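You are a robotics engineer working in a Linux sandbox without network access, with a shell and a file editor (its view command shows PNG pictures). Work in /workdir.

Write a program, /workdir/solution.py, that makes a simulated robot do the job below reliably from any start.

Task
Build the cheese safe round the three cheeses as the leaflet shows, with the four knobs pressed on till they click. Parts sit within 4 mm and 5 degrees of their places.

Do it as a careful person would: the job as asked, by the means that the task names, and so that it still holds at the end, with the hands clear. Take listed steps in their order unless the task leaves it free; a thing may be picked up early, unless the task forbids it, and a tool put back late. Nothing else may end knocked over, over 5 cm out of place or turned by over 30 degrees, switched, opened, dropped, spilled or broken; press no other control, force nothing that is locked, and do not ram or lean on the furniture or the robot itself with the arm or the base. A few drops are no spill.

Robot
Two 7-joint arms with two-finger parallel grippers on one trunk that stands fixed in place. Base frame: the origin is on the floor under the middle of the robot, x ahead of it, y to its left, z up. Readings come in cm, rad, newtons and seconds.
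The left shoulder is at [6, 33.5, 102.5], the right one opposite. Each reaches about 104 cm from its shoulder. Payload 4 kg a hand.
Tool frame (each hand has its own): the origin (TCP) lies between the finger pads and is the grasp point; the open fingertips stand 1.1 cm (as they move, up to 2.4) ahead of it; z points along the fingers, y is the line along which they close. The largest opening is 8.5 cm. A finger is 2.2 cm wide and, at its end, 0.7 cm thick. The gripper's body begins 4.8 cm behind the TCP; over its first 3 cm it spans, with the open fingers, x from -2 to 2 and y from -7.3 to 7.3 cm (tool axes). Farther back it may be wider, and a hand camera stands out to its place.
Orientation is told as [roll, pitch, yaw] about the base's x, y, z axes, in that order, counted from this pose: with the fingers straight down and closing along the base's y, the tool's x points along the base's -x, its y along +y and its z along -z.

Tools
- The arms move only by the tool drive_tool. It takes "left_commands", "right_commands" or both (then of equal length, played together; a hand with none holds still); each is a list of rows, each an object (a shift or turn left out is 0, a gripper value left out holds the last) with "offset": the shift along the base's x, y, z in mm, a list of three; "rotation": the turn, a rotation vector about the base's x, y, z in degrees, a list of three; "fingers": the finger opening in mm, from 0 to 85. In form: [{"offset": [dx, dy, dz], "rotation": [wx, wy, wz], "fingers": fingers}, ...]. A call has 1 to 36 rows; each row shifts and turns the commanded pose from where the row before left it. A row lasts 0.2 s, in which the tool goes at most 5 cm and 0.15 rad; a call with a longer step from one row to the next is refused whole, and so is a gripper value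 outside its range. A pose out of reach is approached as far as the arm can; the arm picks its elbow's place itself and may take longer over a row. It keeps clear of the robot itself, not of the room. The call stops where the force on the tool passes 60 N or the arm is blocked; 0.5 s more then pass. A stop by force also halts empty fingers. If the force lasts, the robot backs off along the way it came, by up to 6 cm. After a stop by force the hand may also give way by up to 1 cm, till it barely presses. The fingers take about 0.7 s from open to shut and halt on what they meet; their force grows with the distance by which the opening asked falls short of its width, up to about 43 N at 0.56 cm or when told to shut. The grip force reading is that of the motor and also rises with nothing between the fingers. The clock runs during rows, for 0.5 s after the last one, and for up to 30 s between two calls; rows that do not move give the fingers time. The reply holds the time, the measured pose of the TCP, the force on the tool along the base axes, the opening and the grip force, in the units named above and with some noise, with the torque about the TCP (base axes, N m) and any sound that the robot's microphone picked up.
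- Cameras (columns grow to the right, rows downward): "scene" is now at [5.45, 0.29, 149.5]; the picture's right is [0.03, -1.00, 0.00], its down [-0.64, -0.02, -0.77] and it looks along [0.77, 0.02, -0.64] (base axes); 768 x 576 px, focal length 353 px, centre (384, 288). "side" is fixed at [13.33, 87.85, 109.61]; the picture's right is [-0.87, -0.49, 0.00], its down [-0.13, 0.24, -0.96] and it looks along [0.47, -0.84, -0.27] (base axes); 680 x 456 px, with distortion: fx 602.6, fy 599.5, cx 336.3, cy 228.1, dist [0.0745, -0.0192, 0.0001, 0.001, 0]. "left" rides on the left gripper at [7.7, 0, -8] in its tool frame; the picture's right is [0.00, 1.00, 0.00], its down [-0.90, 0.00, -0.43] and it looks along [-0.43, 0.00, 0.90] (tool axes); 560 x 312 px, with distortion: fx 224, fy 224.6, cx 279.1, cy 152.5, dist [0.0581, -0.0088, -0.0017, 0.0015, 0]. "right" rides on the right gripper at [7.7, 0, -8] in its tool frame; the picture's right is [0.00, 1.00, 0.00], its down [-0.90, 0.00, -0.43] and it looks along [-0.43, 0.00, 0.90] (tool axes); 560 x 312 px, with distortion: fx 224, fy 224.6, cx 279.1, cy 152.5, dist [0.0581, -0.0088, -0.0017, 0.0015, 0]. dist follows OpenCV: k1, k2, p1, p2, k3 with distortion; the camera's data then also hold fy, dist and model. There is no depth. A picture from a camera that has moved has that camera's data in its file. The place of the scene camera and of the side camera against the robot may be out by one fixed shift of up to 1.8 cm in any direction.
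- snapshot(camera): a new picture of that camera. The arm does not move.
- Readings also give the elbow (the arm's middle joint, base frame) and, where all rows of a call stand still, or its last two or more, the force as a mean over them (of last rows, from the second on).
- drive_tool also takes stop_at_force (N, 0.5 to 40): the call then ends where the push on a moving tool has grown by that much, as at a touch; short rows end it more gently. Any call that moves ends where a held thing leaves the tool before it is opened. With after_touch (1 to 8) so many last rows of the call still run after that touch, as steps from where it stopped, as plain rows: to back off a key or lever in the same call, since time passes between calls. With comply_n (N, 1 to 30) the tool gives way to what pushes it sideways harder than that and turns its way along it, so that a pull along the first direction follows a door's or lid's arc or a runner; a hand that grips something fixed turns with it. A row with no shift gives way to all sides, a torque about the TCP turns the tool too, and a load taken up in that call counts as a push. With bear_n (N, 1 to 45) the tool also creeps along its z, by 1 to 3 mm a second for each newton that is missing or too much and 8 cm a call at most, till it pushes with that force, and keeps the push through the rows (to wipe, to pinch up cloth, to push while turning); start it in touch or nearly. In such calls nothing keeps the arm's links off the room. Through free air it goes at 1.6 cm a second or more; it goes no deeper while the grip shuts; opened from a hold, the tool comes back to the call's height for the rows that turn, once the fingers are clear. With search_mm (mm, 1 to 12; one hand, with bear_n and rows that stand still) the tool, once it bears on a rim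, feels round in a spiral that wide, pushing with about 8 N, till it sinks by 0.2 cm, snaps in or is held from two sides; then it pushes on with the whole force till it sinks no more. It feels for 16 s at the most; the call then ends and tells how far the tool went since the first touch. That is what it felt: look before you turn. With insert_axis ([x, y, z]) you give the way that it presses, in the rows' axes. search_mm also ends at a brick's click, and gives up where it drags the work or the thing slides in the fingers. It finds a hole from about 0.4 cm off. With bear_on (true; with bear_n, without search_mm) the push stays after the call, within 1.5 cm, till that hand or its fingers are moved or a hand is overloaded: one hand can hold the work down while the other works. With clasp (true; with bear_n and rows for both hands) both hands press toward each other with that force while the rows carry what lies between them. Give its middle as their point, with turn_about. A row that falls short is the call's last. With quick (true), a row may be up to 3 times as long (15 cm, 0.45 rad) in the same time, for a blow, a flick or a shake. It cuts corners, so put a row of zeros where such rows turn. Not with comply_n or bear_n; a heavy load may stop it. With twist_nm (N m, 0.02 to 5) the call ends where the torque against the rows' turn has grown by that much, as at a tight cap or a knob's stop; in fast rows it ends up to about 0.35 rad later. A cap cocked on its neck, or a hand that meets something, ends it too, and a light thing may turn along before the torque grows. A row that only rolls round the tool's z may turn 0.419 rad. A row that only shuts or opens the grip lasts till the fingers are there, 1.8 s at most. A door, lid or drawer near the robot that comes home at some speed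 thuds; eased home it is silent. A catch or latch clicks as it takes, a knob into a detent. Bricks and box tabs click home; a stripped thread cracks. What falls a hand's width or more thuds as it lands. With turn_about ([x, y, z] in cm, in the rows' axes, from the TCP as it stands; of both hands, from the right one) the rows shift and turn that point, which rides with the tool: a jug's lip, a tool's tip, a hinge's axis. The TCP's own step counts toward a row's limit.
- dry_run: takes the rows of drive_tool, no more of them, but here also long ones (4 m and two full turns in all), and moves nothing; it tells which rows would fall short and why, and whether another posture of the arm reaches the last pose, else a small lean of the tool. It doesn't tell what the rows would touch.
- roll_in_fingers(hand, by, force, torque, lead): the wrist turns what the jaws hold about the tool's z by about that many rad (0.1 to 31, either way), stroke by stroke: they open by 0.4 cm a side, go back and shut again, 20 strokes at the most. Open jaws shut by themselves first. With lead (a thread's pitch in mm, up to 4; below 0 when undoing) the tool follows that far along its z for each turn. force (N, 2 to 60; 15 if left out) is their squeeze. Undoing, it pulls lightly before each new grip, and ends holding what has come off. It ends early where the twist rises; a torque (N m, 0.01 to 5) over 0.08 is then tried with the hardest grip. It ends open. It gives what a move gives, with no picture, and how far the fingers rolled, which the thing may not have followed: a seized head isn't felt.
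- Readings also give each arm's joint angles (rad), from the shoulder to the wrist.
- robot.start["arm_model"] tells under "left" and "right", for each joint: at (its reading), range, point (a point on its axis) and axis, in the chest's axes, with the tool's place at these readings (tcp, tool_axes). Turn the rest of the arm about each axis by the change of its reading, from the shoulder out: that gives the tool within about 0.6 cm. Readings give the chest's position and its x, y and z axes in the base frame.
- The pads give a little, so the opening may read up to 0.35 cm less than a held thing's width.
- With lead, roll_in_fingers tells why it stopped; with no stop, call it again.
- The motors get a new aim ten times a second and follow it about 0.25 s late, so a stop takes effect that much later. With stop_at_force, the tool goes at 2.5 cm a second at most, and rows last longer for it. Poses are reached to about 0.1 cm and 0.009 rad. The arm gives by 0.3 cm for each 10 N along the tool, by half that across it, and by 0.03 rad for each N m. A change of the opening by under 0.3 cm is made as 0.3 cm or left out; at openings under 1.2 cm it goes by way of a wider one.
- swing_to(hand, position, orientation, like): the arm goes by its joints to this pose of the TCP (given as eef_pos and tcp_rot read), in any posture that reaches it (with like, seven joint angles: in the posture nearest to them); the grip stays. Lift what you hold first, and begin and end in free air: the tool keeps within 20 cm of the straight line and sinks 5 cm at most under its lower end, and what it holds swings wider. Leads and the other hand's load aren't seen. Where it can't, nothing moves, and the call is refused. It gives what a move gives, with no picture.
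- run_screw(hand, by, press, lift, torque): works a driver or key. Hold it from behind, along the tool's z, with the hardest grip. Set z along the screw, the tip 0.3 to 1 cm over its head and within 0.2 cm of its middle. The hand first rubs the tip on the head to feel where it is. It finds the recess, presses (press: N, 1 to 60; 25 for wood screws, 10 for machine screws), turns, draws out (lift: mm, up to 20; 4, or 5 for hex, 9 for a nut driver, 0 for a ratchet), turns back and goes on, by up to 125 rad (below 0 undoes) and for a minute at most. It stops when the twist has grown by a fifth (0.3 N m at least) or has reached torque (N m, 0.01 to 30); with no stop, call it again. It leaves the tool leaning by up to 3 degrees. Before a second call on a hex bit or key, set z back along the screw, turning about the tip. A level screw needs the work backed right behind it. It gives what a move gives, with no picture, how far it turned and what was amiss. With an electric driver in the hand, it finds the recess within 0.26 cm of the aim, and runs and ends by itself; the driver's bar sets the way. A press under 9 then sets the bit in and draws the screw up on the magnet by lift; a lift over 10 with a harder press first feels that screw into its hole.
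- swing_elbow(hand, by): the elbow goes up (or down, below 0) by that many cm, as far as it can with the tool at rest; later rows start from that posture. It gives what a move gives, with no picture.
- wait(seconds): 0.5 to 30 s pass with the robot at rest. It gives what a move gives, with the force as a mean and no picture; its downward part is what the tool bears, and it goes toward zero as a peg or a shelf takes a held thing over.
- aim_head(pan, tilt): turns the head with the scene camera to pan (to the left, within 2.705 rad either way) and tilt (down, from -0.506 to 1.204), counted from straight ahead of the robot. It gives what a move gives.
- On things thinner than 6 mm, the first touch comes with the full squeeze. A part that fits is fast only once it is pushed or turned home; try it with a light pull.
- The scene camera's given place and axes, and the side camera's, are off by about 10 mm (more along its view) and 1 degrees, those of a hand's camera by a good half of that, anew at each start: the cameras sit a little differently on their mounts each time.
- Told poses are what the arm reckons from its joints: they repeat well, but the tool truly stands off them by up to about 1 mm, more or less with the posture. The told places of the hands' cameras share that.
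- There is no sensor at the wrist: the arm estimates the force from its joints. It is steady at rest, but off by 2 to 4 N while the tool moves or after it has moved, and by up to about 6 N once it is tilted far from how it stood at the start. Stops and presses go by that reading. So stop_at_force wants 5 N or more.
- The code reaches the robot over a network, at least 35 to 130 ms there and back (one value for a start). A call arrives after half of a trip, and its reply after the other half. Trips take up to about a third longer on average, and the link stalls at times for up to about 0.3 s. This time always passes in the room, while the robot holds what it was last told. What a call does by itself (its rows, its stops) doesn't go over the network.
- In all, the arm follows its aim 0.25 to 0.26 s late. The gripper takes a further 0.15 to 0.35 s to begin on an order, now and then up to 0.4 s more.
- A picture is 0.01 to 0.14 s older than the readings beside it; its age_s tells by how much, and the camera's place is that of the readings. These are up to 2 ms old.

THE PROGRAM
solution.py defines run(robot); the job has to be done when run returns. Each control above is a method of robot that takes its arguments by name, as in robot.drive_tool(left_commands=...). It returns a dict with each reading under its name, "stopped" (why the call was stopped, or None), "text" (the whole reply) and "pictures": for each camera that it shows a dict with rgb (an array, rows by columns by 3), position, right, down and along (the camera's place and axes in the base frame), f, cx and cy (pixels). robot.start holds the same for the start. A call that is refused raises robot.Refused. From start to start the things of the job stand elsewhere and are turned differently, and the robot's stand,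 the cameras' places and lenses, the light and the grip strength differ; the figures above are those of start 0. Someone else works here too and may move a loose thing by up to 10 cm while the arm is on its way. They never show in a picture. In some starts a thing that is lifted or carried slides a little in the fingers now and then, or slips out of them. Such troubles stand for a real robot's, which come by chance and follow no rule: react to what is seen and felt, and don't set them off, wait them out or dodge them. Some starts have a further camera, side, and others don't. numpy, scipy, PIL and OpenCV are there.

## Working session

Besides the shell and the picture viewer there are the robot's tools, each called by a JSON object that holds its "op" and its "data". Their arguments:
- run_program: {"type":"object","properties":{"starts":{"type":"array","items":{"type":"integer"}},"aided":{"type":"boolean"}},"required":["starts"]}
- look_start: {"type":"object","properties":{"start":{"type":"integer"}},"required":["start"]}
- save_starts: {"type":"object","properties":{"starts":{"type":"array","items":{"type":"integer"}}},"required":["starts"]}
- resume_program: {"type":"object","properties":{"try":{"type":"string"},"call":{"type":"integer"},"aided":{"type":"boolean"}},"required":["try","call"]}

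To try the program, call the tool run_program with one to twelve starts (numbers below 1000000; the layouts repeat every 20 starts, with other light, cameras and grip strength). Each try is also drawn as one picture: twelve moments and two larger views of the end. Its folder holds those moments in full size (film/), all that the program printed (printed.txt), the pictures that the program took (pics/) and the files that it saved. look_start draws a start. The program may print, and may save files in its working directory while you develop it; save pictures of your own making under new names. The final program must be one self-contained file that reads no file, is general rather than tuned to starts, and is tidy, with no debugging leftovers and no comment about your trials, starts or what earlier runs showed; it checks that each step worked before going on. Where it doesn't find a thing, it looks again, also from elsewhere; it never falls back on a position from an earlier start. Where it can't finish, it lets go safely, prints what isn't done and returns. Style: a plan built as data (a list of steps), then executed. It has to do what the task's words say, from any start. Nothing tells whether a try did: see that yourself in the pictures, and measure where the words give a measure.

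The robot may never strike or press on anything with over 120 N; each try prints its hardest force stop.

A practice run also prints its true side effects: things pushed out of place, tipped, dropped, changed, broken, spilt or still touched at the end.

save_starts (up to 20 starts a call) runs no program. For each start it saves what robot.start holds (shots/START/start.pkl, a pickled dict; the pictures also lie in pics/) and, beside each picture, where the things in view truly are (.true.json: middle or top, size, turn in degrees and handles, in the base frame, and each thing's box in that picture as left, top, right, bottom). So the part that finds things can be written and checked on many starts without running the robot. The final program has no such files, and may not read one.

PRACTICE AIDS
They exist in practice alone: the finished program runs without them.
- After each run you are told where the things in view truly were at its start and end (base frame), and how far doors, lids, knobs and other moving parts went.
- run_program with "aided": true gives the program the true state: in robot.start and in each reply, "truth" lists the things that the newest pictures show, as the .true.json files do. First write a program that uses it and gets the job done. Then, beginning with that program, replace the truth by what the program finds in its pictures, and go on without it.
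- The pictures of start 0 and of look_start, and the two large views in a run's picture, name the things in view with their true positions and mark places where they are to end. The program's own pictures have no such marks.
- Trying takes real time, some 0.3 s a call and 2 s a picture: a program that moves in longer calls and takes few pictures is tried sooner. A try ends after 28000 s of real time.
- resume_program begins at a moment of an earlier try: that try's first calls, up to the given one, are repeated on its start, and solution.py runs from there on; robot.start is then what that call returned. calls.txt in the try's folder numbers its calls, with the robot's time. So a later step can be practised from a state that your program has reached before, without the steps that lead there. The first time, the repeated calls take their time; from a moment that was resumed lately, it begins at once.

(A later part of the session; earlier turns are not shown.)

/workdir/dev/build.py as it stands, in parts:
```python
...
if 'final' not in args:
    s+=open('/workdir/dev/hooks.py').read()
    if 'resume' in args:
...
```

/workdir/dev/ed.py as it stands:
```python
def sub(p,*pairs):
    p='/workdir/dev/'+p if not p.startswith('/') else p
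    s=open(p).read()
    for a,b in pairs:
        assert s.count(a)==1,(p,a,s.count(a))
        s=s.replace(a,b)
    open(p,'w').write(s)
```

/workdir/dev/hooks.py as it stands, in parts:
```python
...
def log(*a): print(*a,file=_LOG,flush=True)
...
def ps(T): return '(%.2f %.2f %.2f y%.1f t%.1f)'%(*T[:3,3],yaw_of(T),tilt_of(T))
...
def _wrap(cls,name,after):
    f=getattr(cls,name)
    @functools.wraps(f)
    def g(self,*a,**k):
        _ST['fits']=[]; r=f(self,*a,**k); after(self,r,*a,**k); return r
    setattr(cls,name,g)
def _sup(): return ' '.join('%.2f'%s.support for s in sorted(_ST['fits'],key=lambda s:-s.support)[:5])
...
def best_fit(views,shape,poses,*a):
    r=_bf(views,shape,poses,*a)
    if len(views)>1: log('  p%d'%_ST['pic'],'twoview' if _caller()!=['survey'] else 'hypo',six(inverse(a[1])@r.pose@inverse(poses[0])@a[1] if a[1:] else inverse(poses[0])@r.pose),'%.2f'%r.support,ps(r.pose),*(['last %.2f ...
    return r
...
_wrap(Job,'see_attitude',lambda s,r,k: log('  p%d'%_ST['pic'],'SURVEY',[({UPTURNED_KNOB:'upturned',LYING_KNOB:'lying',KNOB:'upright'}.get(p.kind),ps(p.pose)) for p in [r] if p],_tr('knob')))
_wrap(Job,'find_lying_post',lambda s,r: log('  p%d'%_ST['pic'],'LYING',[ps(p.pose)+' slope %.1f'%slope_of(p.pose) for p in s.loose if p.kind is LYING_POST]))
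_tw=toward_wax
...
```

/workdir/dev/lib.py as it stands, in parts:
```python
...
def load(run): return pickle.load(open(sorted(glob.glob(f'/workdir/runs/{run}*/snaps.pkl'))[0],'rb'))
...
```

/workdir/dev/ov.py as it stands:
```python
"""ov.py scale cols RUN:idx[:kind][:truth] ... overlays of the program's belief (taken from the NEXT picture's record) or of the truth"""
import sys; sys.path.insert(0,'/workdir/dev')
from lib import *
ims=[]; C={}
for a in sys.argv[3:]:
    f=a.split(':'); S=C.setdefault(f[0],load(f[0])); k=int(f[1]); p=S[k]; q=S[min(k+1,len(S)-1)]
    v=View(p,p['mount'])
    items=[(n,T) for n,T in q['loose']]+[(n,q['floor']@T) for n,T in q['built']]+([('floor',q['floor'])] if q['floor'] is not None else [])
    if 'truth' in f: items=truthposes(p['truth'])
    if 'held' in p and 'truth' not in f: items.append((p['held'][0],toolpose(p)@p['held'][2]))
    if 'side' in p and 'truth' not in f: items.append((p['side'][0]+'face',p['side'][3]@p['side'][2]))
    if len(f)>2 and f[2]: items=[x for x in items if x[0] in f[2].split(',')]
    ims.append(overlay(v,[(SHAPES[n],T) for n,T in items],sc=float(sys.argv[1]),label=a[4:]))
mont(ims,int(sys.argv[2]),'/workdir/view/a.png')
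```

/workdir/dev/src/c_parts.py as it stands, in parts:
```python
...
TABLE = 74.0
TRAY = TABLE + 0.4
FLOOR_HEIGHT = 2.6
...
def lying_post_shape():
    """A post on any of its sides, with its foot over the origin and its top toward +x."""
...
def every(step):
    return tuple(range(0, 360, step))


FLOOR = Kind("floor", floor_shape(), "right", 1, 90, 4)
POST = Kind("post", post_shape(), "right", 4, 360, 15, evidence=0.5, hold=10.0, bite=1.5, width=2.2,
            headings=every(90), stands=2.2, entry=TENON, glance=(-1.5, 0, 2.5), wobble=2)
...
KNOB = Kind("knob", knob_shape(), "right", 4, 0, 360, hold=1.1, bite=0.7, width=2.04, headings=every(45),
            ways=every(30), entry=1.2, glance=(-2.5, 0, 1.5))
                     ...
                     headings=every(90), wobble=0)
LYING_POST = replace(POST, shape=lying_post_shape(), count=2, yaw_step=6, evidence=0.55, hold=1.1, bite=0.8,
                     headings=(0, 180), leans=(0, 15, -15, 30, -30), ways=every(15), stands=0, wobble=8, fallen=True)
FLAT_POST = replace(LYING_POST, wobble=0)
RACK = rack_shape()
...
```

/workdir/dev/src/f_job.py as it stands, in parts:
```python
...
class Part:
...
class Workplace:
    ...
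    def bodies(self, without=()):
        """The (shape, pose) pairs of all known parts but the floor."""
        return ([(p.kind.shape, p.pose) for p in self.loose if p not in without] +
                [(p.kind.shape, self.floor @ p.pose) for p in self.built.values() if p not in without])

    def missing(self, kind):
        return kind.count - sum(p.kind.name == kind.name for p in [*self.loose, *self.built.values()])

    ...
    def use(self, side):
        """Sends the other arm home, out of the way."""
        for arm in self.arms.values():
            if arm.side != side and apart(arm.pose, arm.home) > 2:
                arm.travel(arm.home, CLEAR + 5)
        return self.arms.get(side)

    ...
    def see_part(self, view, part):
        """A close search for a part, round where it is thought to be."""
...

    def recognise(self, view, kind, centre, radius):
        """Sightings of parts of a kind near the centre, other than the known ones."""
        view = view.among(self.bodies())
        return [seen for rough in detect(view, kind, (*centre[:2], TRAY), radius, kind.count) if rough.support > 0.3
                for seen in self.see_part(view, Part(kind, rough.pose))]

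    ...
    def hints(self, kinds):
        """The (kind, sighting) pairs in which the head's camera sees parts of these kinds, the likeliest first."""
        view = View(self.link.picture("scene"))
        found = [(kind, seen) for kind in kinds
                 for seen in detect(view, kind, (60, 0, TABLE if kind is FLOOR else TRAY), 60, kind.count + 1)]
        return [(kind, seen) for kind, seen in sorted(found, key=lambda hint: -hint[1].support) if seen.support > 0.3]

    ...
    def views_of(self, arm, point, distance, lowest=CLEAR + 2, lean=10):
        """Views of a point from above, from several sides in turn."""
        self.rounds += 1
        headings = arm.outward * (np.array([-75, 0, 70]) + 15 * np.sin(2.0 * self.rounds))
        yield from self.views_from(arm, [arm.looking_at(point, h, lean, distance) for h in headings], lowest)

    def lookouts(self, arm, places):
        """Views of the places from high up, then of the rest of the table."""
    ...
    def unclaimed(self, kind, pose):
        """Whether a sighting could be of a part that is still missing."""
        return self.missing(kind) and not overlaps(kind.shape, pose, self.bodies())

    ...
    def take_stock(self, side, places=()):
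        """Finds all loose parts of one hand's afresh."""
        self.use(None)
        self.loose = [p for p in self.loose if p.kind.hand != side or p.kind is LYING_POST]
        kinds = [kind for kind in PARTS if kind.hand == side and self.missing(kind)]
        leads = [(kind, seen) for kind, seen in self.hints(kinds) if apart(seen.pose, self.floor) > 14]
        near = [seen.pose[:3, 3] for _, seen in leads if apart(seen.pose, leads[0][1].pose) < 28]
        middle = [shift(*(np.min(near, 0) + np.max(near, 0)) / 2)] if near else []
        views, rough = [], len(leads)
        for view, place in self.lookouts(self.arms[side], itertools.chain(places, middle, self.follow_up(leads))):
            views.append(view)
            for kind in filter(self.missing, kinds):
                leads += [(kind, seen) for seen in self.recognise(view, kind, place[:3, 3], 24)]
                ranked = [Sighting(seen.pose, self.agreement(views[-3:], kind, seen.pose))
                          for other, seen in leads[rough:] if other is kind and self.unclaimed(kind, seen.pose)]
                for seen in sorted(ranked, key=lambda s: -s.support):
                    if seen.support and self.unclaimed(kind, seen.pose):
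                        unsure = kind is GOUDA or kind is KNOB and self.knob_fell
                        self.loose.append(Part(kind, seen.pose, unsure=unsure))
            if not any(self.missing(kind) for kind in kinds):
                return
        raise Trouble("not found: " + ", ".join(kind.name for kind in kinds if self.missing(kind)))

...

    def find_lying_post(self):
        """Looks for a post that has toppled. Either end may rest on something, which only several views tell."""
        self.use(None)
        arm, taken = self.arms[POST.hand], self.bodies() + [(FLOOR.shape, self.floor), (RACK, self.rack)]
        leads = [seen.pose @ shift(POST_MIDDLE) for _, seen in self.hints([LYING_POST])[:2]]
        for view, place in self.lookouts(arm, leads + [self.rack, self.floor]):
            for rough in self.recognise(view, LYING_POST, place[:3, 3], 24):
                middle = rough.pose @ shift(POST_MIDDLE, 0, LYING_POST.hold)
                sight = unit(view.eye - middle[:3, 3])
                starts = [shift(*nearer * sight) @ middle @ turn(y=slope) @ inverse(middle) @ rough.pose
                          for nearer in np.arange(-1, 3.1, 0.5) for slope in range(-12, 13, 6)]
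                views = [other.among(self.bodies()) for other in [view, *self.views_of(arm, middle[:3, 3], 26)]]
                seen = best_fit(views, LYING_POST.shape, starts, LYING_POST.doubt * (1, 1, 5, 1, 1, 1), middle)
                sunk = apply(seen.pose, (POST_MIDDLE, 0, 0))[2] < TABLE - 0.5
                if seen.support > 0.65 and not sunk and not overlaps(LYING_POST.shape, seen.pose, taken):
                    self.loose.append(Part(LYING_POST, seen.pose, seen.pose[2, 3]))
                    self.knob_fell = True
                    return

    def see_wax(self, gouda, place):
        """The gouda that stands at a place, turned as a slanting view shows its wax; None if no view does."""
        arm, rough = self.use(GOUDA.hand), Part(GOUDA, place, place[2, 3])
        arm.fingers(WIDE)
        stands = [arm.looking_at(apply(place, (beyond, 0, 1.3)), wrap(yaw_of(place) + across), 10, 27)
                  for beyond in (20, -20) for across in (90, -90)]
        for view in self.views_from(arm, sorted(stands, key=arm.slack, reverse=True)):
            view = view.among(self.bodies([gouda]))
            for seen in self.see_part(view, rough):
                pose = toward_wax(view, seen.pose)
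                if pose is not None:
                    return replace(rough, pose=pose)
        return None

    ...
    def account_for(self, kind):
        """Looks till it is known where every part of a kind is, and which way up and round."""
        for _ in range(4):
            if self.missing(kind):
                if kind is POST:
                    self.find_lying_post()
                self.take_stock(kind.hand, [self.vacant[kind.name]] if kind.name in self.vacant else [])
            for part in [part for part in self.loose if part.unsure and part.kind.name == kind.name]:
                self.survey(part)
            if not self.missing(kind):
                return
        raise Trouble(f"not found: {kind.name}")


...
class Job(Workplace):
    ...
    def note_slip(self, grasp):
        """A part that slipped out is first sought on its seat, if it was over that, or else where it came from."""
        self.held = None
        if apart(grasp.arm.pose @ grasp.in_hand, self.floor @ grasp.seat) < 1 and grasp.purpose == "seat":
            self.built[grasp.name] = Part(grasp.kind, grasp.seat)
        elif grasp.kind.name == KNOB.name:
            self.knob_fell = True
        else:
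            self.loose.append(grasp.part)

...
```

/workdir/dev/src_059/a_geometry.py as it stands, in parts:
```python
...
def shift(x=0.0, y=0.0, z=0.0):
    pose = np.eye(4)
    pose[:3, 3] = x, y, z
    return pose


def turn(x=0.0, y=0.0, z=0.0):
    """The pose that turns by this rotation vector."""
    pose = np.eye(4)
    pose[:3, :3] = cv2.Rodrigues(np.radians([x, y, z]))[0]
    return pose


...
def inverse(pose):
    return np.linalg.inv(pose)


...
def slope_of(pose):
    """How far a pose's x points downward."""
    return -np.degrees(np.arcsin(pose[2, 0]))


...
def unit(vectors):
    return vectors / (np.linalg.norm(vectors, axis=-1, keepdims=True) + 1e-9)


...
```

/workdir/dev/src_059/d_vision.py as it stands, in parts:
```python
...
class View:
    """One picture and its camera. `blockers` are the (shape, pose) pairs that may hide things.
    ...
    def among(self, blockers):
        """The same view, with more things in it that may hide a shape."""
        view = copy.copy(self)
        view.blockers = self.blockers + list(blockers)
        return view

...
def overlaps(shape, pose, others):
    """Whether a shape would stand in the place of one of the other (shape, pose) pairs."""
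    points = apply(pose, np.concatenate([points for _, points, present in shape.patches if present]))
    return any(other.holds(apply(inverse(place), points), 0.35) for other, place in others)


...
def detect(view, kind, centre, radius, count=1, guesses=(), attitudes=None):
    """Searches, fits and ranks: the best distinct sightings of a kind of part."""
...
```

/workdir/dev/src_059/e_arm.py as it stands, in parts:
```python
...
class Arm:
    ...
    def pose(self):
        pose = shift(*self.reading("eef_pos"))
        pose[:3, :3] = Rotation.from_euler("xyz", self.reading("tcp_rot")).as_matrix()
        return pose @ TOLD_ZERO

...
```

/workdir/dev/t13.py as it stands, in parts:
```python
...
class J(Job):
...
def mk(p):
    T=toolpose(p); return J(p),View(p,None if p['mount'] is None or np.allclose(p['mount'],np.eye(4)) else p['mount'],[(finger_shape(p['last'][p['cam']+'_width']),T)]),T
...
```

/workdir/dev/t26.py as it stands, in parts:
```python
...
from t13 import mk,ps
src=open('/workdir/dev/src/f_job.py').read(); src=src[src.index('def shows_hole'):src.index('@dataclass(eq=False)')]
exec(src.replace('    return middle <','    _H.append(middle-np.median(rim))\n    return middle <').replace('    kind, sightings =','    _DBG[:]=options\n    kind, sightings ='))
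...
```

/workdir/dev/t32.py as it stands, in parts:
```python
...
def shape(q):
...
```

```bash
cd /workdir; grep -A45 Traceback runs/060_start601/log.txt | tail -22 | cut -c1-170; cat dev/src/a_geometry.py | sed -n 15,93p; f(){ echo "#### $1"; sed -n '/INJECT/,$p' runs/060_start$1/log.txt | grep "INJECT\|TROUBLE\|choose\|LYING\|PUTDOWN\|pulled\|==\|near\|SLIP" | cut -c1-${3:-130} | head -${2:-50}; }; f 601 44; f 455 24
```

```text
  File "solution.py", line 1922, in build_in
    self.put_in(grasp)
    ~~~~~~~~~~~^^^^^^^
  File "solution.py", line 1866, in put_in
    self.line_up(grasp)
    ~~~~~~~~~~~~^^^^^^^
  File "solution.py", line 1825, in line_up
    steady = self.see_safe(self.look_past(grasp), radius) and apart(before, self.floor) < 0.8
                           ~~~~~~~~~~~~~~^^^^^^^
  File "solution.py", line 1801, in look_past
    in_hand = grasp.seen_in(views)
  File "solution.py", line 2121, in g
    _ST['fits']=[]; r=f(self,*a,**k); after(self,r,*a,**k); return r
                      ~^^^^^^^^^^^^^
  File "solution.py", line 1473, in seen_in
    seen = best_fit(views, kind.shape, [seen.pose], [0.2, 0.1, 0.12, 4, 4, 1], self.pads)
  File "solution.py", line 2136, in best_fit
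    if len(views)>1: log('  p%d'%_ST['pic'],'twoview' if _caller()!=['survey'] else 'hypo',six(inverse(a[1])@r.pose@inverse(poses[0])@a[1] if a[1:] else inverse(poses[0])
                                                                                                                                                                          
TypeError: unsupported operand type(s) for /: 'list' and 'int'

elbows 40.31 55.79 calls 1136 real 1809


# ---------------------------------------------------------------- poses

def shift(x=0.0, y=0.0, z=0.0):
    pose = np.eye(4)
    pose[:3, 3] = x, y, z
    return pose


def turn(x=0.0, y=0.0, z=0.0):
    """The pose that turns by this rotation vector."""
    pose = np.eye(4)
    pose[:3, :3] = cv2.Rodrigues(np.radians([x, y, z]))[0]
    return pose


def nudge(six):
    return shift(*six[:3]) @ turn(*six[3:])


def inverse(pose):
    return np.linalg.inv(pose)


def apply(pose, points):
    return np.asarray(points, float) @ pose[:3, :3].T + pose[:3, 3]


def rotation_vector(pose):
    return Rotation.from_matrix(pose[:3, :3]).as_rotvec(degrees=True)


def yaw_of(pose):
    """The direction of a pose's x, read from its y so that a lean about y leaves it alone."""
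    return np.degrees(np.arctan2(-pose[0, 1], pose[1, 1]))


def slope_of(pose):
    """How far a pose's x points downward."""
    return -np.degrees(np.arcsin(pose[2, 0]))


def at_level(pose, z):
    return shift(z=z - pose[2, 3]) @ pose


def wrap(angle, period=360):
    return (angle + period / 2) % period - period / 2


def apart(a, b):
    """The level distance between two poses."""
    return np.linalg.norm(a[:2, 3] - b[:2, 3])


def unit(vectors):
    return vectors / (np.linalg.norm(vectors, axis=-1, keepdims=True) + 1e-9)


def solve(residuals, spread, start=None, rounds=4):
    """Robust least squares, each unknown held to zero by its prior spread.

    The residuals are in units of their own error.
    """
    spread = np.asarray(spread, float)
    free = np.flatnonzero(spread)
    x = np.zeros(len(spread)) if start is None else start.copy()
    now = residuals(x)
    slopes = np.stack([(residuals(x + np.eye(len(x))[k] * 0.01) - now) / 0.01 for k in free], 1)
    prior = np.diag(spread[free] ** -2.0)
    for k in range(rounds):
        scale = max(1.0, 1.5 * np.median(abs(now))) if k == 0 else 1.0
        weighted = slopes.T / (1 + (now / scale) ** 2)
        normal = weighted @ slopes + prior
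        x[free] -= np.linalg.solve(normal, weighted @ now + prior @ x[free])
        now = residuals(x)
    return x

#### 601
  INJECT 1.0 (43.28 3.54 102.82 y-64.6 t0.3)
  TROUBLE Trouble('injected drop')
  SLIP front left post tool (43.27 3.50 102.82 y-64.6 t0.4) picked (44.29 -29.97 74.42 y-1.1 t0.2)
== stand the front left post  (call 235, 522 s real)
  choose (44.29 -29.97 74.42 y-1.1 t0.2) r pick h-1 lean 0 pitch 0 -> h115 cost 0.3 seat
  p42 near post NONE 0.03 0.03 0.03 0.01 0.01
  p93 LYING []
  TROUBLE Trouble('the right arm fell 3.1 cm short (out of reach)')
== stand the front left post  (call 574, 1161 s real)
  p168 LYING []
  choose (42.83 4.34 74.54 y112.7 t2.0) r pick h-67 lean 0 pitch 0 -> h-65 cost 0.0 seat
  p184 near post [-0.77 -0.31 0.02 | -0.0 -0.0 -93.7] 0.60 (43.16 4.06 74.56 y18.9 t0.5)
  choose (43.16 4.06 74.56 y18.9 t0.5) r pick h-71 lean 0 pitch 0 -> h25 cost 0.2 seat
  p185 near post [-0.16 -0.13 -0.13 | 0.0 0.0 100.5] 0.63 (42.99 3.93 74.43 y119.5 t0.8)
  choose (42.99 3.93 74.43 y119.5 t0.8) r pick h119 lean 0 pitch 0 -> h115 cost 0.0 seat
  p186 near post [-0.06 -0.36 -0.10 | 0.0 0.0 12.5] 0.55 (43.48 3.83 74.34 y131.9 t0.8)
  choose (43.48 3.83 74.34 y131.9 t0.8) r pick h132 lean 0 pitch 0 -> h115 cost 0.0 seat
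  p187 near post [0.78 1.08 0.12 | 0.0 0.0 163.4] 0.55 (41.79 3.98 74.46 y-64.7 t1.9)
  choose (41.79 3.98 74.46 y-64.7 t1.9) r pick h115 lean 0 pitch 0 -> h-65 cost 0.4 seat
  p188 near post [0.51 1.01 0.02 | 0.0 0.0 89.4] 0.58 (43.28 3.66 74.47 y24.7 t0.8)
  choose (43.28 3.66 74.47 y24.7 t0.8) r pick h25 lean 0 pitch 0 -> h115 cost 0.2 seat
  p189 near post [-0.29 0.11 0.07 | 0.0 0.0 82.6] 0.60 (42.60 3.72 74.54 y107.4 t1.6)
  TROUBLE Trouble('the post is not where it was seen')
== stand the front left post  (call 970, 1607 s real)
  choose (42.60 3.72 74.54 y107.4 t1.6) r pick h17 lean 0 pitch 0 -> h25 cost 0.0 seat
  p190 near post [0.03 -0.02 -0.04 | 0.0 0.0 -0.9] 0.55 (42.66 3.69 74.50 y106.5 t1.4)
  TROUBLE Trouble('the fingers met something on their way to the post')
== stand the front left post  (call 981, 1615 s real)
  choose (42.66 3.69 74.50 y106.5 t1.4) r pick h-73 lean 0 pitch 0 -> h-65 cost 0.0 seat
  p191 near post [-0.10 -0.24 -0.09 | 0.0 0.0 9.0] 0.65 (43.11 3.81 74.41 y115.5 t0.4)
  TROUBLE Trouble('the fingers met something on their way to the post')
== stand the front left post  (call 994, 1624 s real)
  choose (43.11 3.81 74.41 y115.5 t0.4) r pick h26 lean 0 pitch 0 -> h25 cost 5.9 seat
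  p192 near post NONE 0.15 0.11 0.11 0.11 0.11
  p197 LYING ['(36.23 7.16 74.00 y61.9 t0.2) slope -0.2']
  choose (36.23 7.16 74.00 y61.9 t0.2) r pick h62 lean 0 pitch 0 -> h115 cost 50.1 move
  p205 near post [-0.08 -0.03 -0.02 | 0.0 0.0 -0.1] 0.86 (36.24 7.08 73.98 y61.8 t1.2)
  PUTDOWN (51.74 -3.37 76.60 y115.3 t0.0)
  choose (51.74 -3.37 76.60 y115.3 t0.0) r pick h-65 lean 45 pitch 0 -> h-65 cost 0.0 tip up
  p207 near post [-0.08 -0.00 -0.08 | 0.0 0.0 -0.3] 0.84 (51.78 -3.45 76.52 y115.1 t0.0)
  PUTDOWN (48.41 3.68 76.60 y115.3 t90.0)
  choose (48.88 2.69 76.60 y-0.0 t0.0) r pick h-0 lean 0 pitch 0 -> h115 cost 0.3 seat
  p209 near post [-0.08 0.01 -0.06 | 0.0 0.0 -65.0] 0.79 (48.78 2.67 76.54 y-65.0 t0.1)
  choose (48.78 2.67 76.54 y-65.0 t0.1) r pick h115 lean 0 pitch 0 -> h-65 cost 0.4 seat
#### 455
  INJECT 0.5 (50.60 -6.10 102.62 y169.4 t0.1)
  TROUBLE Trouble('injected drop')
  SLIP back right post tool (50.61 -6.10 102.63 y169.4 t0.3) picked (55.83 -19.08 74.42 y-100.6 t0.2)
== stand the back right post  (call 216, 481 s real)
  choose (55.83 -19.08 74.42 y-100.6 t0.2) r pick h79 lean 0 pitch 0 -> h74 cost 0.0 seat
  p39 near post NONE 0.38 0.36 0.28 0.27 0.24
  p56 LYING ['(51.06 -6.09 73.76 y-8.8 t2.0) slope 0.6']
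  choose (51.06 -6.09 73.76 y-8.8 t2.0) l pick h-9 lean 0 pitch 0 -> h-31 cost 51.8 move
  p63 near post [-0.06 -0.16 -0.14 | 0.0 0.0 -0.0] 0.81 (50.99 -6.21 73.63 y-8.8 t0.4)
  PUTDOWN (37.78 15.69 76.60 y-30.8 t0.0)
  choose (37.78 15.69 76.60 y-30.8 t0.0) r pick h149 lean 45 pitch 0 -> h149 cost 0.0 tip up
  p65 near post [-0.01 0.09 -0.08 | 0.0 0.0 0.3] 0.72 (37.82 15.78 76.52 y-30.5 t0.0)
  PUTDOWN (44.49 11.70 76.60 y-30.8 t90.0)
  choose (43.54 12.26 76.60 y-0.0 t0.0) r pick h90 lean 0 pitch 0 -> h-16 cost 0.3 seat
  p67 near post [-0.20 0.10 -0.12 | -0.0 -0.0 -120.7] 0.73 (43.35 12.30 76.48 y-120.7 t0.3)
  choose (43.35 12.30 76.48 y-120.7 t0.3) r pick h-31 lean 0 pitch 0 -> h-16 cost 0.0 seat
  p68 near post [-0.05 -0.07 0.02 | 0.0 0.0 0.8] 0.82 (43.33 12.39 76.50 y-119.8 t0.3)
== stand the front left post  (call 427, 849 s real)
  choose (53.85 -29.37 74.31 y-102.1 t0.2) r pick h-102 lean 5 pitch 0 -> h75 cost 1.4 seat
  p73 near post [-0.13 -0.01 0.02 | 0.0 0.0 1.0] 0.89 (53.89 -29.22 74.34 y-101.0 t0.1)
== stand the front right post  (call 464, 886 s real)
  choose (52.72 -35.15 74.30 y-13.7 t3.2) r pick h-104 lean 0 pitch 0 -> h74 cost 0.4 seat
  p78 near post [0.02 0.28 0.02 | 0.0 0.0 2.5] 0.84 (52.92 -34.33 74.31 y-11.2 t0.2)
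```

```bash
cd /workdir; f(){ echo "#### $1"; sed -n '/INJECT/,$p' runs/060_start$1/log.txt | grep "INJECT\|TROUBLE\|choose\|LYING\|PUTDOWN\|pulled\|==\|near\|SLIP" | cut -c1-${3:-125} | head -${2:-50}; }; f 600 70; f 602 30
```

```text
#### 600
  INJECT 0.0 (58.06 -36.23 102.84 y87.9 t0.3)
  TROUBLE Trouble('injected drop')
  SLIP front left post tool (58.07 -36.22 102.83 y87.9 t0.3) picked (58.09 -36.23 74.44 y-1.7 t0.2)
== stand the front left post  (call 259, 549 s real)
  choose (58.09 -36.23 74.44 y-1.7 t0.2) r pick h-92 lean 0 pitch 0 -> h-12 cost 0.2 seat
  p44 near post [-0.02 -1.41 -0.01 | 0.0 0.0 179.0] 0.61 (57.66 -37.44 74.44 y177.3 t2.2)
  choose (57.66 -37.44 74.44 y177.3 t2.2) r pick h87 lean 0 pitch 0 -> h-12 cost 0.2 seat
  p45 near post NONE 0.49 0.43 0.43 0.41 0.40
  p111 LYING ['(64.85 15.83 75.18 y61.0 t9.7) slope 6.2']
  choose (64.85 15.83 75.18 y61.0 t9.7) l pick h-119 lean 0 pitch 0 -> h-42 cost 50.2 move
  p120 near post NONE 0.02 0.02 0.01 0.00 0.00
  p188 LYING ['(62.31 16.56 76.82 y42.9 t9.5) slope 8.0']
  choose (62.31 16.56 76.82 y42.9 t9.5) l pick h-137 lean 0 pitch 0 -> h-42 cost 50.2 move
  p196 near post NONE 0.01 0.01 0.01 0.01 0.00
  p299 LYING []
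  choose (58.97 -36.81 74.38 y-1.5 t4.0) r pick h-91 lean 0 pitch 0 -> h-12 cost 0.2 seat
  p307 near post [-0.92 -1.30 0.02 | 0.0 0.0 177.2] 0.58 (58.63 -37.39 74.39 y175.7 t1.8)
  choose (58.63 -37.39 74.39 y175.7 t1.8) r pick h86 lean 0 pitch 0 -> h-12 cost 0.2 seat
  p308 near post NONE 0.49 0.47 0.42 0.42 0.40
  TROUBLE Trouble('the post is not where it was seen')
== stand the front left post  (call 1624, 2065 s real)
  p423 LYING []
  choose (59.70 -36.19 74.43 y-0.6 t0.7) r pick h-91 lean 0 pitch 0 -> h-12 cost 0.2 seat
  p432 near post [-0.97 -0.88 0.03 | 0.0 0.0 177.0] 0.59 (58.62 -37.56 74.47 y176.4 t2.4)
  choose (58.62 -37.56 74.47 y176.4 t2.4) r pick h86 lean 0 pitch 0 -> h-12 cost 0.2 seat
  p433 near post NONE 0.48 0.47 0.45 0.44 0.44
  p545 LYING []
  choose (58.94 -36.34 74.41 y-4.5 t3.8) r pick h-94 lean 0 pitch 0 -> h-12 cost 0.2 seat
  p552 near post [0.03 0.05 -0.04 | 0.0 0.0 -0.7] 0.54 (59.16 -36.37 74.36 y-5.1 t2.8)
== stand the front right post  (call 2915, 3268 s real)
  choose (58.24 -31.17 74.43 y-93.3 t0.5) r pick h87 lean 0 pitch 0 -> h-12 cost 0.2 seat
  p557 near post [-0.22 1.28 -0.02 | -0.0 -0.0 -149.1] 0.52 (59.24 -31.10 74.42 y117.6 t2.2)
  choose (59.24 -31.10 74.42 y117.6 t2.2) r pick h-62 lean 0 pitch 0 -> h-12 cost 0.1 seat
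  p558 near post [-0.74 -1.07 -0.00 | 0.0 0.0 152.7] 0.52 (60.41 -30.82 74.43 y-89.7 t3.2)
  choose (60.41 -30.82 74.43 y-89.7 t3.2) r pick h0 lean 0 pitch 0 -> h-102 cost 1.8 seat
  p559 near post [0.12 -0.21 -0.18 | 0.0 0.0 -0.4] 0.90 (59.20 -31.22 74.34 y-90.1 t8.5)
  TROUBLE Trouble('the post would not go in')
== stand the front right post  (call 3016, 3359 s real)
  TROUBLE Trouble('the post would not go in')
== stand the front right post  (call 3086, 3423 s real)
  TROUBLE Trouble('the post would not go in')
== stand the front right post  (call 3162, 3497 s real)
#### 602
```

```bash
cd /workdir; sed -n '/stand the back left/,$p' runs/060_start602/log.txt | grep "INJECT\|TROUBLE\|choose\|LYING\|PUTDOWN\|pulled\|==\|near\|SLIP\|stopped" | cut -c1-140 | head -24; for s in 455 600; do echo "## $s"; grep "pulled\|^==\| safe " runs/060_start$s/log.txt | awk '/^==|pulled/{print; next} {k=$4" "$5; split(k,a,/[( ]/); if ((a[2]-x)^2+(a[3]-y)^2>0.5) print; x=a[2]; y=a[3]}' | cut -c1-100 | head -24; done
```

```text
== stand the back left post  (call 129, 402 s real)
  choose (55.14 -21.01 74.28 y-89.6 t0.2) r pick h-90 lean 20 pitch 0 -> h1 cost 4.2 seat
  p27 near post [0.02 0.09 0.10 | 0.0 0.0 -0.8] 0.85 (55.23 -21.08 74.38 y-90.5 t0.1)
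== stand the back right post  (call 166, 449 s real)
  choose (55.13 -31.47 74.39 y-89.6 t0.4) r pick h-90 lean 0 pitch 0 -> h-89 cost 0.0 seat
  p32 near post [-0.04 0.02 -0.05 | 0.0 0.0 -2.0] 0.79 (55.24 -31.47 74.34 y-91.5 t0.3)
    #182 t297 r  [55.22, -31.39, 100.98] F [-1.4, 0.6, 0.1] w 0.0 23.4 stopped in row 4 (right hand): the held thing left the tool; the comm
  TROUBLE Trouble('the right hand lost its part')
  SLIP back right post tool (55.22 -31.39 100.99 y89.5 t0.2) picked (55.21 -31.46 74.42 y-90.2 t0.2)
== stand the back right post  (call 192, 472 s real)
  choose (55.21 -31.46 74.42 y-90.2 t0.2) r pick h-90 lean 0 pitch 0 -> h-89 cost 0.0 seat
  p35 near post NONE 0.49 0.48 0.47 0.47 0.47
  p40 LYING ['(57.83 -34.46 74.23 y82.5 t2.2) slope -1.8']
  choose (54.67 -25.70 74.38 y0.5 t4.9) r pick h0 lean 0 pitch 0 -> h-89 cost 0.2 seat
  p49 near post [0.05 0.09 0.06 | 0.0 0.0 2.6] 0.55 (54.90 -25.44 74.43 y3.0 t4.2)
== stand the front left post  (call 294, 783 s real)
  choose (55.13 -36.87 74.34 y-0.6 t0.3) r pick h-91 lean 0 pitch 0 -> h1 cost 0.2 seat
  p55 near post [-0.11 1.99 -0.01 | 0.0 0.0 -82.2] 0.68 (54.86 -35.37 74.35 y-82.8 t3.3)
  choose (54.86 -35.37 74.35 y-82.8 t3.3) r pick h-83 lean 0 pitch 0 -> h91 cost 0.4 seat
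  p56 near post [-0.68 0.09 0.06 | 0.0 0.0 82.0] 0.79 (54.95 -35.19 74.45 y-0.8 t6.0)
  choose (54.95 -35.19 74.45 y-0.8 t6.0) r pick h-91 lean 0 pitch 0 -> h1 cost 0.2 seat
  p57 near post [0.02 0.07 -0.04 | 0.0 0.0 -0.2] 0.84 (54.99 -34.93 74.39 y-1.0 t5.0)
    #335 t558 r {'stop_at_force': 8.0} [46.24, 12.65, 87.35] F [-1.4, -1.7, 0.5] w 2.21 32.1 stopped in row 13 (right hand): the force on th
    #336 t560 r {'stop_at_force': 8.0} [46.16, 12.58, 87.37] F [-0.1, -2.2, 0.1] w 2.21 31.3 stopped in row 7 (right hand): the force on the
## 455
== move the arms aside  (call 0, 0 s real)
== find the floor  (call 7, 8 s real)
  p1 safe True (62.48 3.06 74.00 y-11.8 t0.0) 0.85 0.85 0.85 0.85 0.85 []
== bring the floor within reach  (call 13, 18 s real)
  p3 safe True (54.24 11.73 74.00 y-15.8 t0.0) 0.88 0.88 0.88 0.88 0.88 []
  pulled 9.5 (54.24 11.73 74.00 y-15.8 t0.0)
  p5 safe True (41.94 15.32 74.00 y-16.0 t0.0) 0.89 0.89 0.89 0.89 0.89 []
  pulled 12.5 (41.94 15.32 74.00 y-16.0 t0.0)
== calibrate the left camera  (call 44, 54 s real)
== calibrate the right camera  (call 83, 105 s real)
== find the cheeses and the roof  (call 120, 164 s real)
== find the posts, panels, door and knobs  (call 133, 308 s real)
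== note where the rack is  (call 155, 422 s real)
== stand the back left post  (call 155, 422 s real)
== stand the back right post  (call 191, 460 s real)
== stand the back right post  (call 216, 481 s real)
== stand the front left post  (call 427, 849 s real)
== stand the front right post  (call 464, 886 s real)
## 600
== move the arms aside  (call 0, 0 s real)
== find the floor  (call 6, 7 s real)
  p1 safe True (67.23 3.16 74.00 y-13.3 t0.0) 0.88 0.88 0.88 0.88 0.88 []
== bring the floor within reach  (call 12, 14 s real)
  p3 safe True (57.36 5.68 74.00 y-12.9 t0.0) 0.92 0.91 0.91 0.91 0.91 []
  pulled 9.5 (57.36 5.68 74.00 y-12.9 t0.0)
  p5 safe True (56.08 5.99 74.00 y-12.3 t0.0) 0.92 0.92 0.92 0.92 0.92 []
  pulled 1.0 (56.08 5.99 74.00 y-12.3 t0.0)
  p7 safe True (51.83 6.92 74.00 y-11.5 t0.0) 0.92 0.92 0.92 0.92 0.92 []
  pulled 4.0 (51.83 6.92 74.00 y-11.5 t0.0)
== calibrate the left camera  (call 59, 69 s real)
  p8 safe True (51.37 7.71 74.00 y-12.1 t0.0) 0.87 0.87 0.87 0.87 0.87 []
  p9 safe True (52.00 7.20 74.00 y-12.1 t0.0) 0.89 0.89 0.89 0.89 0.89 []
  p10 safe True (52.71 6.75 74.00 y-12.1 t0.0) 0.89 0.89 0.89 0.89 0.89 []
  p13 safe True (52.28 5.66 74.00 y-12.1 t0.0) 0.86 0.86 0.86 0.86 0.86 []
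  p14 safe True (51.48 5.80 74.00 y-12.1 t0.0) 0.86 0.86 0.86 0.86 0.86 []
== calibrate the right camera  (call 97, 108 s real)
  p16 safe True (51.85 6.60 74.00 y-11.5 t0.0) 0.93 0.93 0.93 0.93 0.93 []
== find the cheeses and the roof  (call 134, 161 s real)
== find the posts, panels, door and knobs  (call 147, 284 s real)
== note where the rack is  (call 161, 439 s real)
== stand the back left post  (call 161, 439 s real)
== stand the back right post  (call 198, 489 s real)
== stand the front left post  (call 235, 529 s real)
```

```bash
cd /workdir/dev; python3 - <<'E'
from ed import sub
import re
s=open('src/f_job.py').read()
a=s.index('    def find_lying_post(self):'); b=s.index('    def see_wax(self')
s=s[:a]+'''    def see_stray(self, view, kind, rough):
        """A post that one view shows, as several show it: it may rest on anything. None if they don't bear it out."""
        middle = rough @ shift(*kind.shape.patches[0][1].mean(0))
        sight = unit(view.eye - middle[:3, 3])
        turns = [turn(y=slope) for slope in range(-12, 13, 6)] if kind.fallen else [turn(z=yaw) for yaw in every(90)]
        starts = [shift(*nearer * sight) @ middle @ turned @ inverse(middle) @ rough
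                  for nearer in np.arange(-2, 2.1, 0.5) for turned in turns]
        views = [view, *self.views_of(self.arms[kind.hand], middle[:3, 3], 26)]
        views = [view.among(self.bodies()) for view in views]
        seen = best_fit(views, kind.shape, starts, kind.doubt * (1, 1, 5, 1, 1, 1), middle)
        if seen.support > 0.65 and seen.pose[2, 3] > TABLE - 0.8 and self.is_vacant(kind, seen.pose):
            return Part(kind, seen.pose, seen.pose[2, 3])
        return None

    def is_vacant(self, kind, pose):
        return not overlaps(kind.shape, pose, self.bodies() + [(FLOOR.shape, self.floor), (RACK, self.rack)])

    def find_stray_post(self):
        """Looks for a post that fell, and now stands or lies. It may have knocked the knobs over."""
        self.use(None)
        kinds = (POST, LYING_POST)
        leads = [seen.pose for kind, seen in self.hints(kinds) if self.unclaimed(kind, seen.pose)]
        for view, place in self.lookouts(self.arms[POST.hand], leads[:2] + [self.rack, self.floor]):
            found = [(kind, seen) for kind in kinds for ground in (TRAY, TABLE + FLOOR_HEIGHT)
                     for seen in self.recognise(view, kind, place[:3, 3], 24, ground)
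                     if self.unclaimed(kind, seen.pose)]
            kind, seen = max(found, key=lambda lead: lead[1].support, default=(None, None))
            post = seen and self.see_stray(view, kind, seen.pose)
            if post:
                self.loose = [replace(part, unsure=part.unsure or part.kind is KNOB) for part in self.loose] + [post]
                return

'''+s[b:]
open('src/f_job.py','w').write(s)
sub('src/f_job.py',
('''    def recognise(self, view, kind, centre, radius):''','''    def recognise(self, view, kind, centre, radius, ground=TRAY):'''),
('''        return [seen for rough in detect(view, kind, (*centre[:2], TRAY), radius, kind.count) if rough.support > 0.3
                for seen in self.see_part(view, Part(kind, rough.pose))]''','''        return [seen for rough in detect(view, kind, (*centre[:2], ground), radius, kind.count) if rough.support > 0.3
                for seen in self.see_part(view, Part(kind, rough.pose, ground))]'''),
('''        return kind.count - sum(p.kind.name == kind.name for p in [*self.loose, *self.built.values()])''',
 '''        return kind.count - sum(p.kind.name == kind.name for p in [*self.loose, *self.built.values()])'''),
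('''        """Finds all loose parts of one hand's afresh."""''','''        """Finds all parts on one hand's tray afresh."""'''),
('''p.kind.hand != side or p.kind is LYING_POST]''','''p.kind.hand != side or p.ground != TRAY]'''),
('''            if self.missing(kind):
                if kind is POST:
                    self.find_lying_post()
''','''            if self.missing(kind) and kind is POST:
                self.find_stray_post()
            if self.missing(kind):
'''),
('''        """A part that slipped out is first sought on its seat, if it was over that, or else where it came from."""
''','''        """A part that slipped out is first sought on its seat, if it was over that, or else where it came from.

        A knob or a post may have gone anywhere, any way up.
        """
'''),
('''        elif grasp.kind.name == KNOB.name:
            self.knob_fell = True''','''        elif grasp.kind.name in (KNOB.name, POST.name):
            self.knob_fell = True'''))
sub('src/c_parts.py',('''LYING_POST = replace(POST, shape=lying_post_shape(), count=2, yaw_step=6, evidence=0.55, hold=1.1, bite=0.8,
                     headings=(0, 180), leans=(0, 15, -15, 30, -30), ways=every(15), stands=0, wobble=8, fallen=True)''',
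'''LYING_POST = replace(POST, shape=lying_post_shape(), yaw_step=6, evidence=0.55, hold=1.1, bite=0.8, headings=(0, 180),
                     leans=(0, 15, -15, 30, -30), ways=every(15), stands=0, wobble=8, fallen=True)'''))
sub('hooks.py',("a[0]/3).support","np.array(a[0])/3).support"),
("""_wrap(Job,'find_lying_post',lambda s,r: log('  p%d'%_ST['pic'],'LYING',[ps(p.pose)+' slope %.1f'%slope_of(p.pose) for p in s.loose if p.kind is LYING_POST]))""",
 """_wrap(Job,'see_stray',lambda s,r,v,k,rough: log('  p%d'%_ST['pic'],'STRAY','lying' if k.fallen else 'standing',ps(rough),'->',r and ps(r.pose),_sup()))"""))
E
cat > p5.py <<'E'
from p2 import *
for run,ks in (('060_start130',(31,32,33,34,35)),('060_start601',(43,44,45,46,47)),('060_start600',(46,47,48,49)),('059_start130',(32,28,43)),('060_start602',(36,37,38))):
  S=load(run)
  for k in ks:
    p=S[k]; t=time.time(); j,v,T=mk(p) if p['cam']!='scene' else (J(p),View(p),None); j.rack=p['rack']
    if run=='059_start130': j.loose=[q for q in j.loose if q.pose[2,3]<74.5 or q.kind is not POST]
    ok=lambda K,s: not overlaps(K.shape,s.pose,j.bodies())
    if p['cam']=='scene':
        f=[(K,s) for K in (POST,LYING_POST) for s in detect(v,K,(60,0,TRAY),60,5) if ok(K,s)]
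    else:
        c=v.eye+v.camera[:3,2]*25
        f=[(K,s) for K in (POST,LYING_POST) for g in (TRAY,76.6) for s in j.recognise(v,K,c,24,g) if ok(K,s)]
    f.sort(key=lambda x:-x[1].support)
    print(run,k,p['cam'][0],' '.join('%s%s%.2f'%('L' if K.fallen else 'S',ps(s.pose),s.support) for K,s in f[:3]),'%.0f s'%(time.time()-t),flush=True)
E
python3 p5.py
```

```text
060_start130 31 s S(54.03 1.94 74.42 y-96.0 t1.3)0.79 S(52.09 1.81 74.43 y2.0 t1.3)0.73 L(51.83 2.01 74.15 y-0.3 t2.3)0.68 4 s
060_start130 32 r S(50.85 1.65 76.48 y-93.6 t0.2)0.88 S(50.45 1.53 74.66 y-92.7 t2.3)0.71 6 s
060_start130 33 r S(50.95 1.72 76.69 y-93.9 t0.2)0.81 S(50.28 1.70 74.56 y-93.1 t2.9)0.67 S(50.82 -21.09 76.61 y-14.1 t0.9)0.52 9 s
060_start130 34 r S(51.00 1.67 76.51 y-95.4 t0.0)0.90 S(45.28 -13.38 74.29 y84.9 t1.9)0.61 S(51.28 1.04 74.29 y-13.4 t0.6)0.57 9 s
060_start130 35 r S(51.00 1.68 76.70 y-95.7 t0.2)0.85 S(51.36 1.36 74.51 y-95.5 t2.1)0.68 8 s
060_start601 43 s S(43.33 2.89 74.40 y113.9 t0.4)0.86 L(46.50 -12.05 74.91 y115.9 t23.7)0.73 L(66.84 -41.07 73.97 y91.2 t25.6)0.70 3 s
060_start601 44 r S(44.15 -40.34 76.49 y3.4 t1.4)0.61 S(59.21 -36.58 74.37 y-178.0 t1.7)0.59 S(57.74 -34.96 76.71 y90.4 t0.5)0.53 8 s
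060_start601 45 r  9 s
060_start601 46 r S(58.57 -37.34 76.51 y-179.1 t1.6)0.50 9 s
060_start601 47 r L(33.40 -25.02 75.04 y-90.8 t16.5)0.76 L(34.48 -22.27 77.35 y-90.5 t16.5)0.72 S(43.18 4.15 74.51 y114.3 t2.1)0.66 8 s
060_start600 46 s L(72.46 13.58 74.60 y-168.1 t20.8)0.85 L(68.50 -38.89 74.18 y148.8 t2.3)0.78 L(71.20 -44.40 73.92 y151.5 t8.3)0.77 6 s
060_start600 47 r L(58.44 -3.16 76.97 y78.0 t5.7)0.74 L(58.17 -3.09 74.25 y77.7 t3.1)0.72 S(57.50 -1.21 76.42 y-104.3 t2.8)0.65 11 s
060_start600 48 r L(56.24 -2.52 77.08 y-110.5 t4.9)0.63 L(55.48 -4.03 73.80 y-110.3 t6.0)0.61 S(59.86 10.93 76.64 y-16.9 t1.3)0.51 12 s
060_start600 49 r  11 s
059_start130 32 s S(45.23 -23.96 74.42 y-5.7 t0.5)0.84 L(55.27 15.44 74.95 y73.9 t5.3)0.83 S(44.78 -29.38 74.40 y-96.9 t0.2)0.76 5 s
059_start130 28 r S(44.31 -25.02 74.41 y84.6 t1.3)0.78 S(44.48 -23.69 76.64 y85.7 t1.8)0.66 S(43.54 -28.08 76.51 y-101.1 t2.1)0.63 5 s
059_start130 43 r L(52.28 14.57 75.28 y67.3 t7.0)0.86 L(52.73 14.71 76.49 y63.9 t8.4)0.73 L(62.27 -3.61 75.52 y91.7 t11.3)0.61 9 s
060_start602 36 s L(66.93 -43.64 74.04 y145.3 t3.0)0.74 L(72.95 15.30 73.78 y-165.6 t5.5)0.72 L(44.50 11.87 74.24 y-89.7 t21.9)0.58 5 s
060_start602 37 r L(57.79 -34.33 74.10 y82.5 t2.6)0.78 L(58.05 -34.47 76.24 y83.0 t7.6)0.71 S(55.33 -26.83 76.64 y-13.6 t3.2)0.55 8 s
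060_start602 38 r L(57.87 -34.46 74.27 y83.2 t1.6)0.84 L(57.95 -33.69 76.27 y82.1 t3.8)0.59 S(57.55 -25.15 76.64 y83.1 t3.1)0.56 8 s
```

```bash
cd /workdir/dev; python3 ov.py 1.1 2 060_start600:44:none 060_start600:45:none 060_start600:300:none 060_start600:111:none 2>&1 | tail -3
```

```text
(no output)
```

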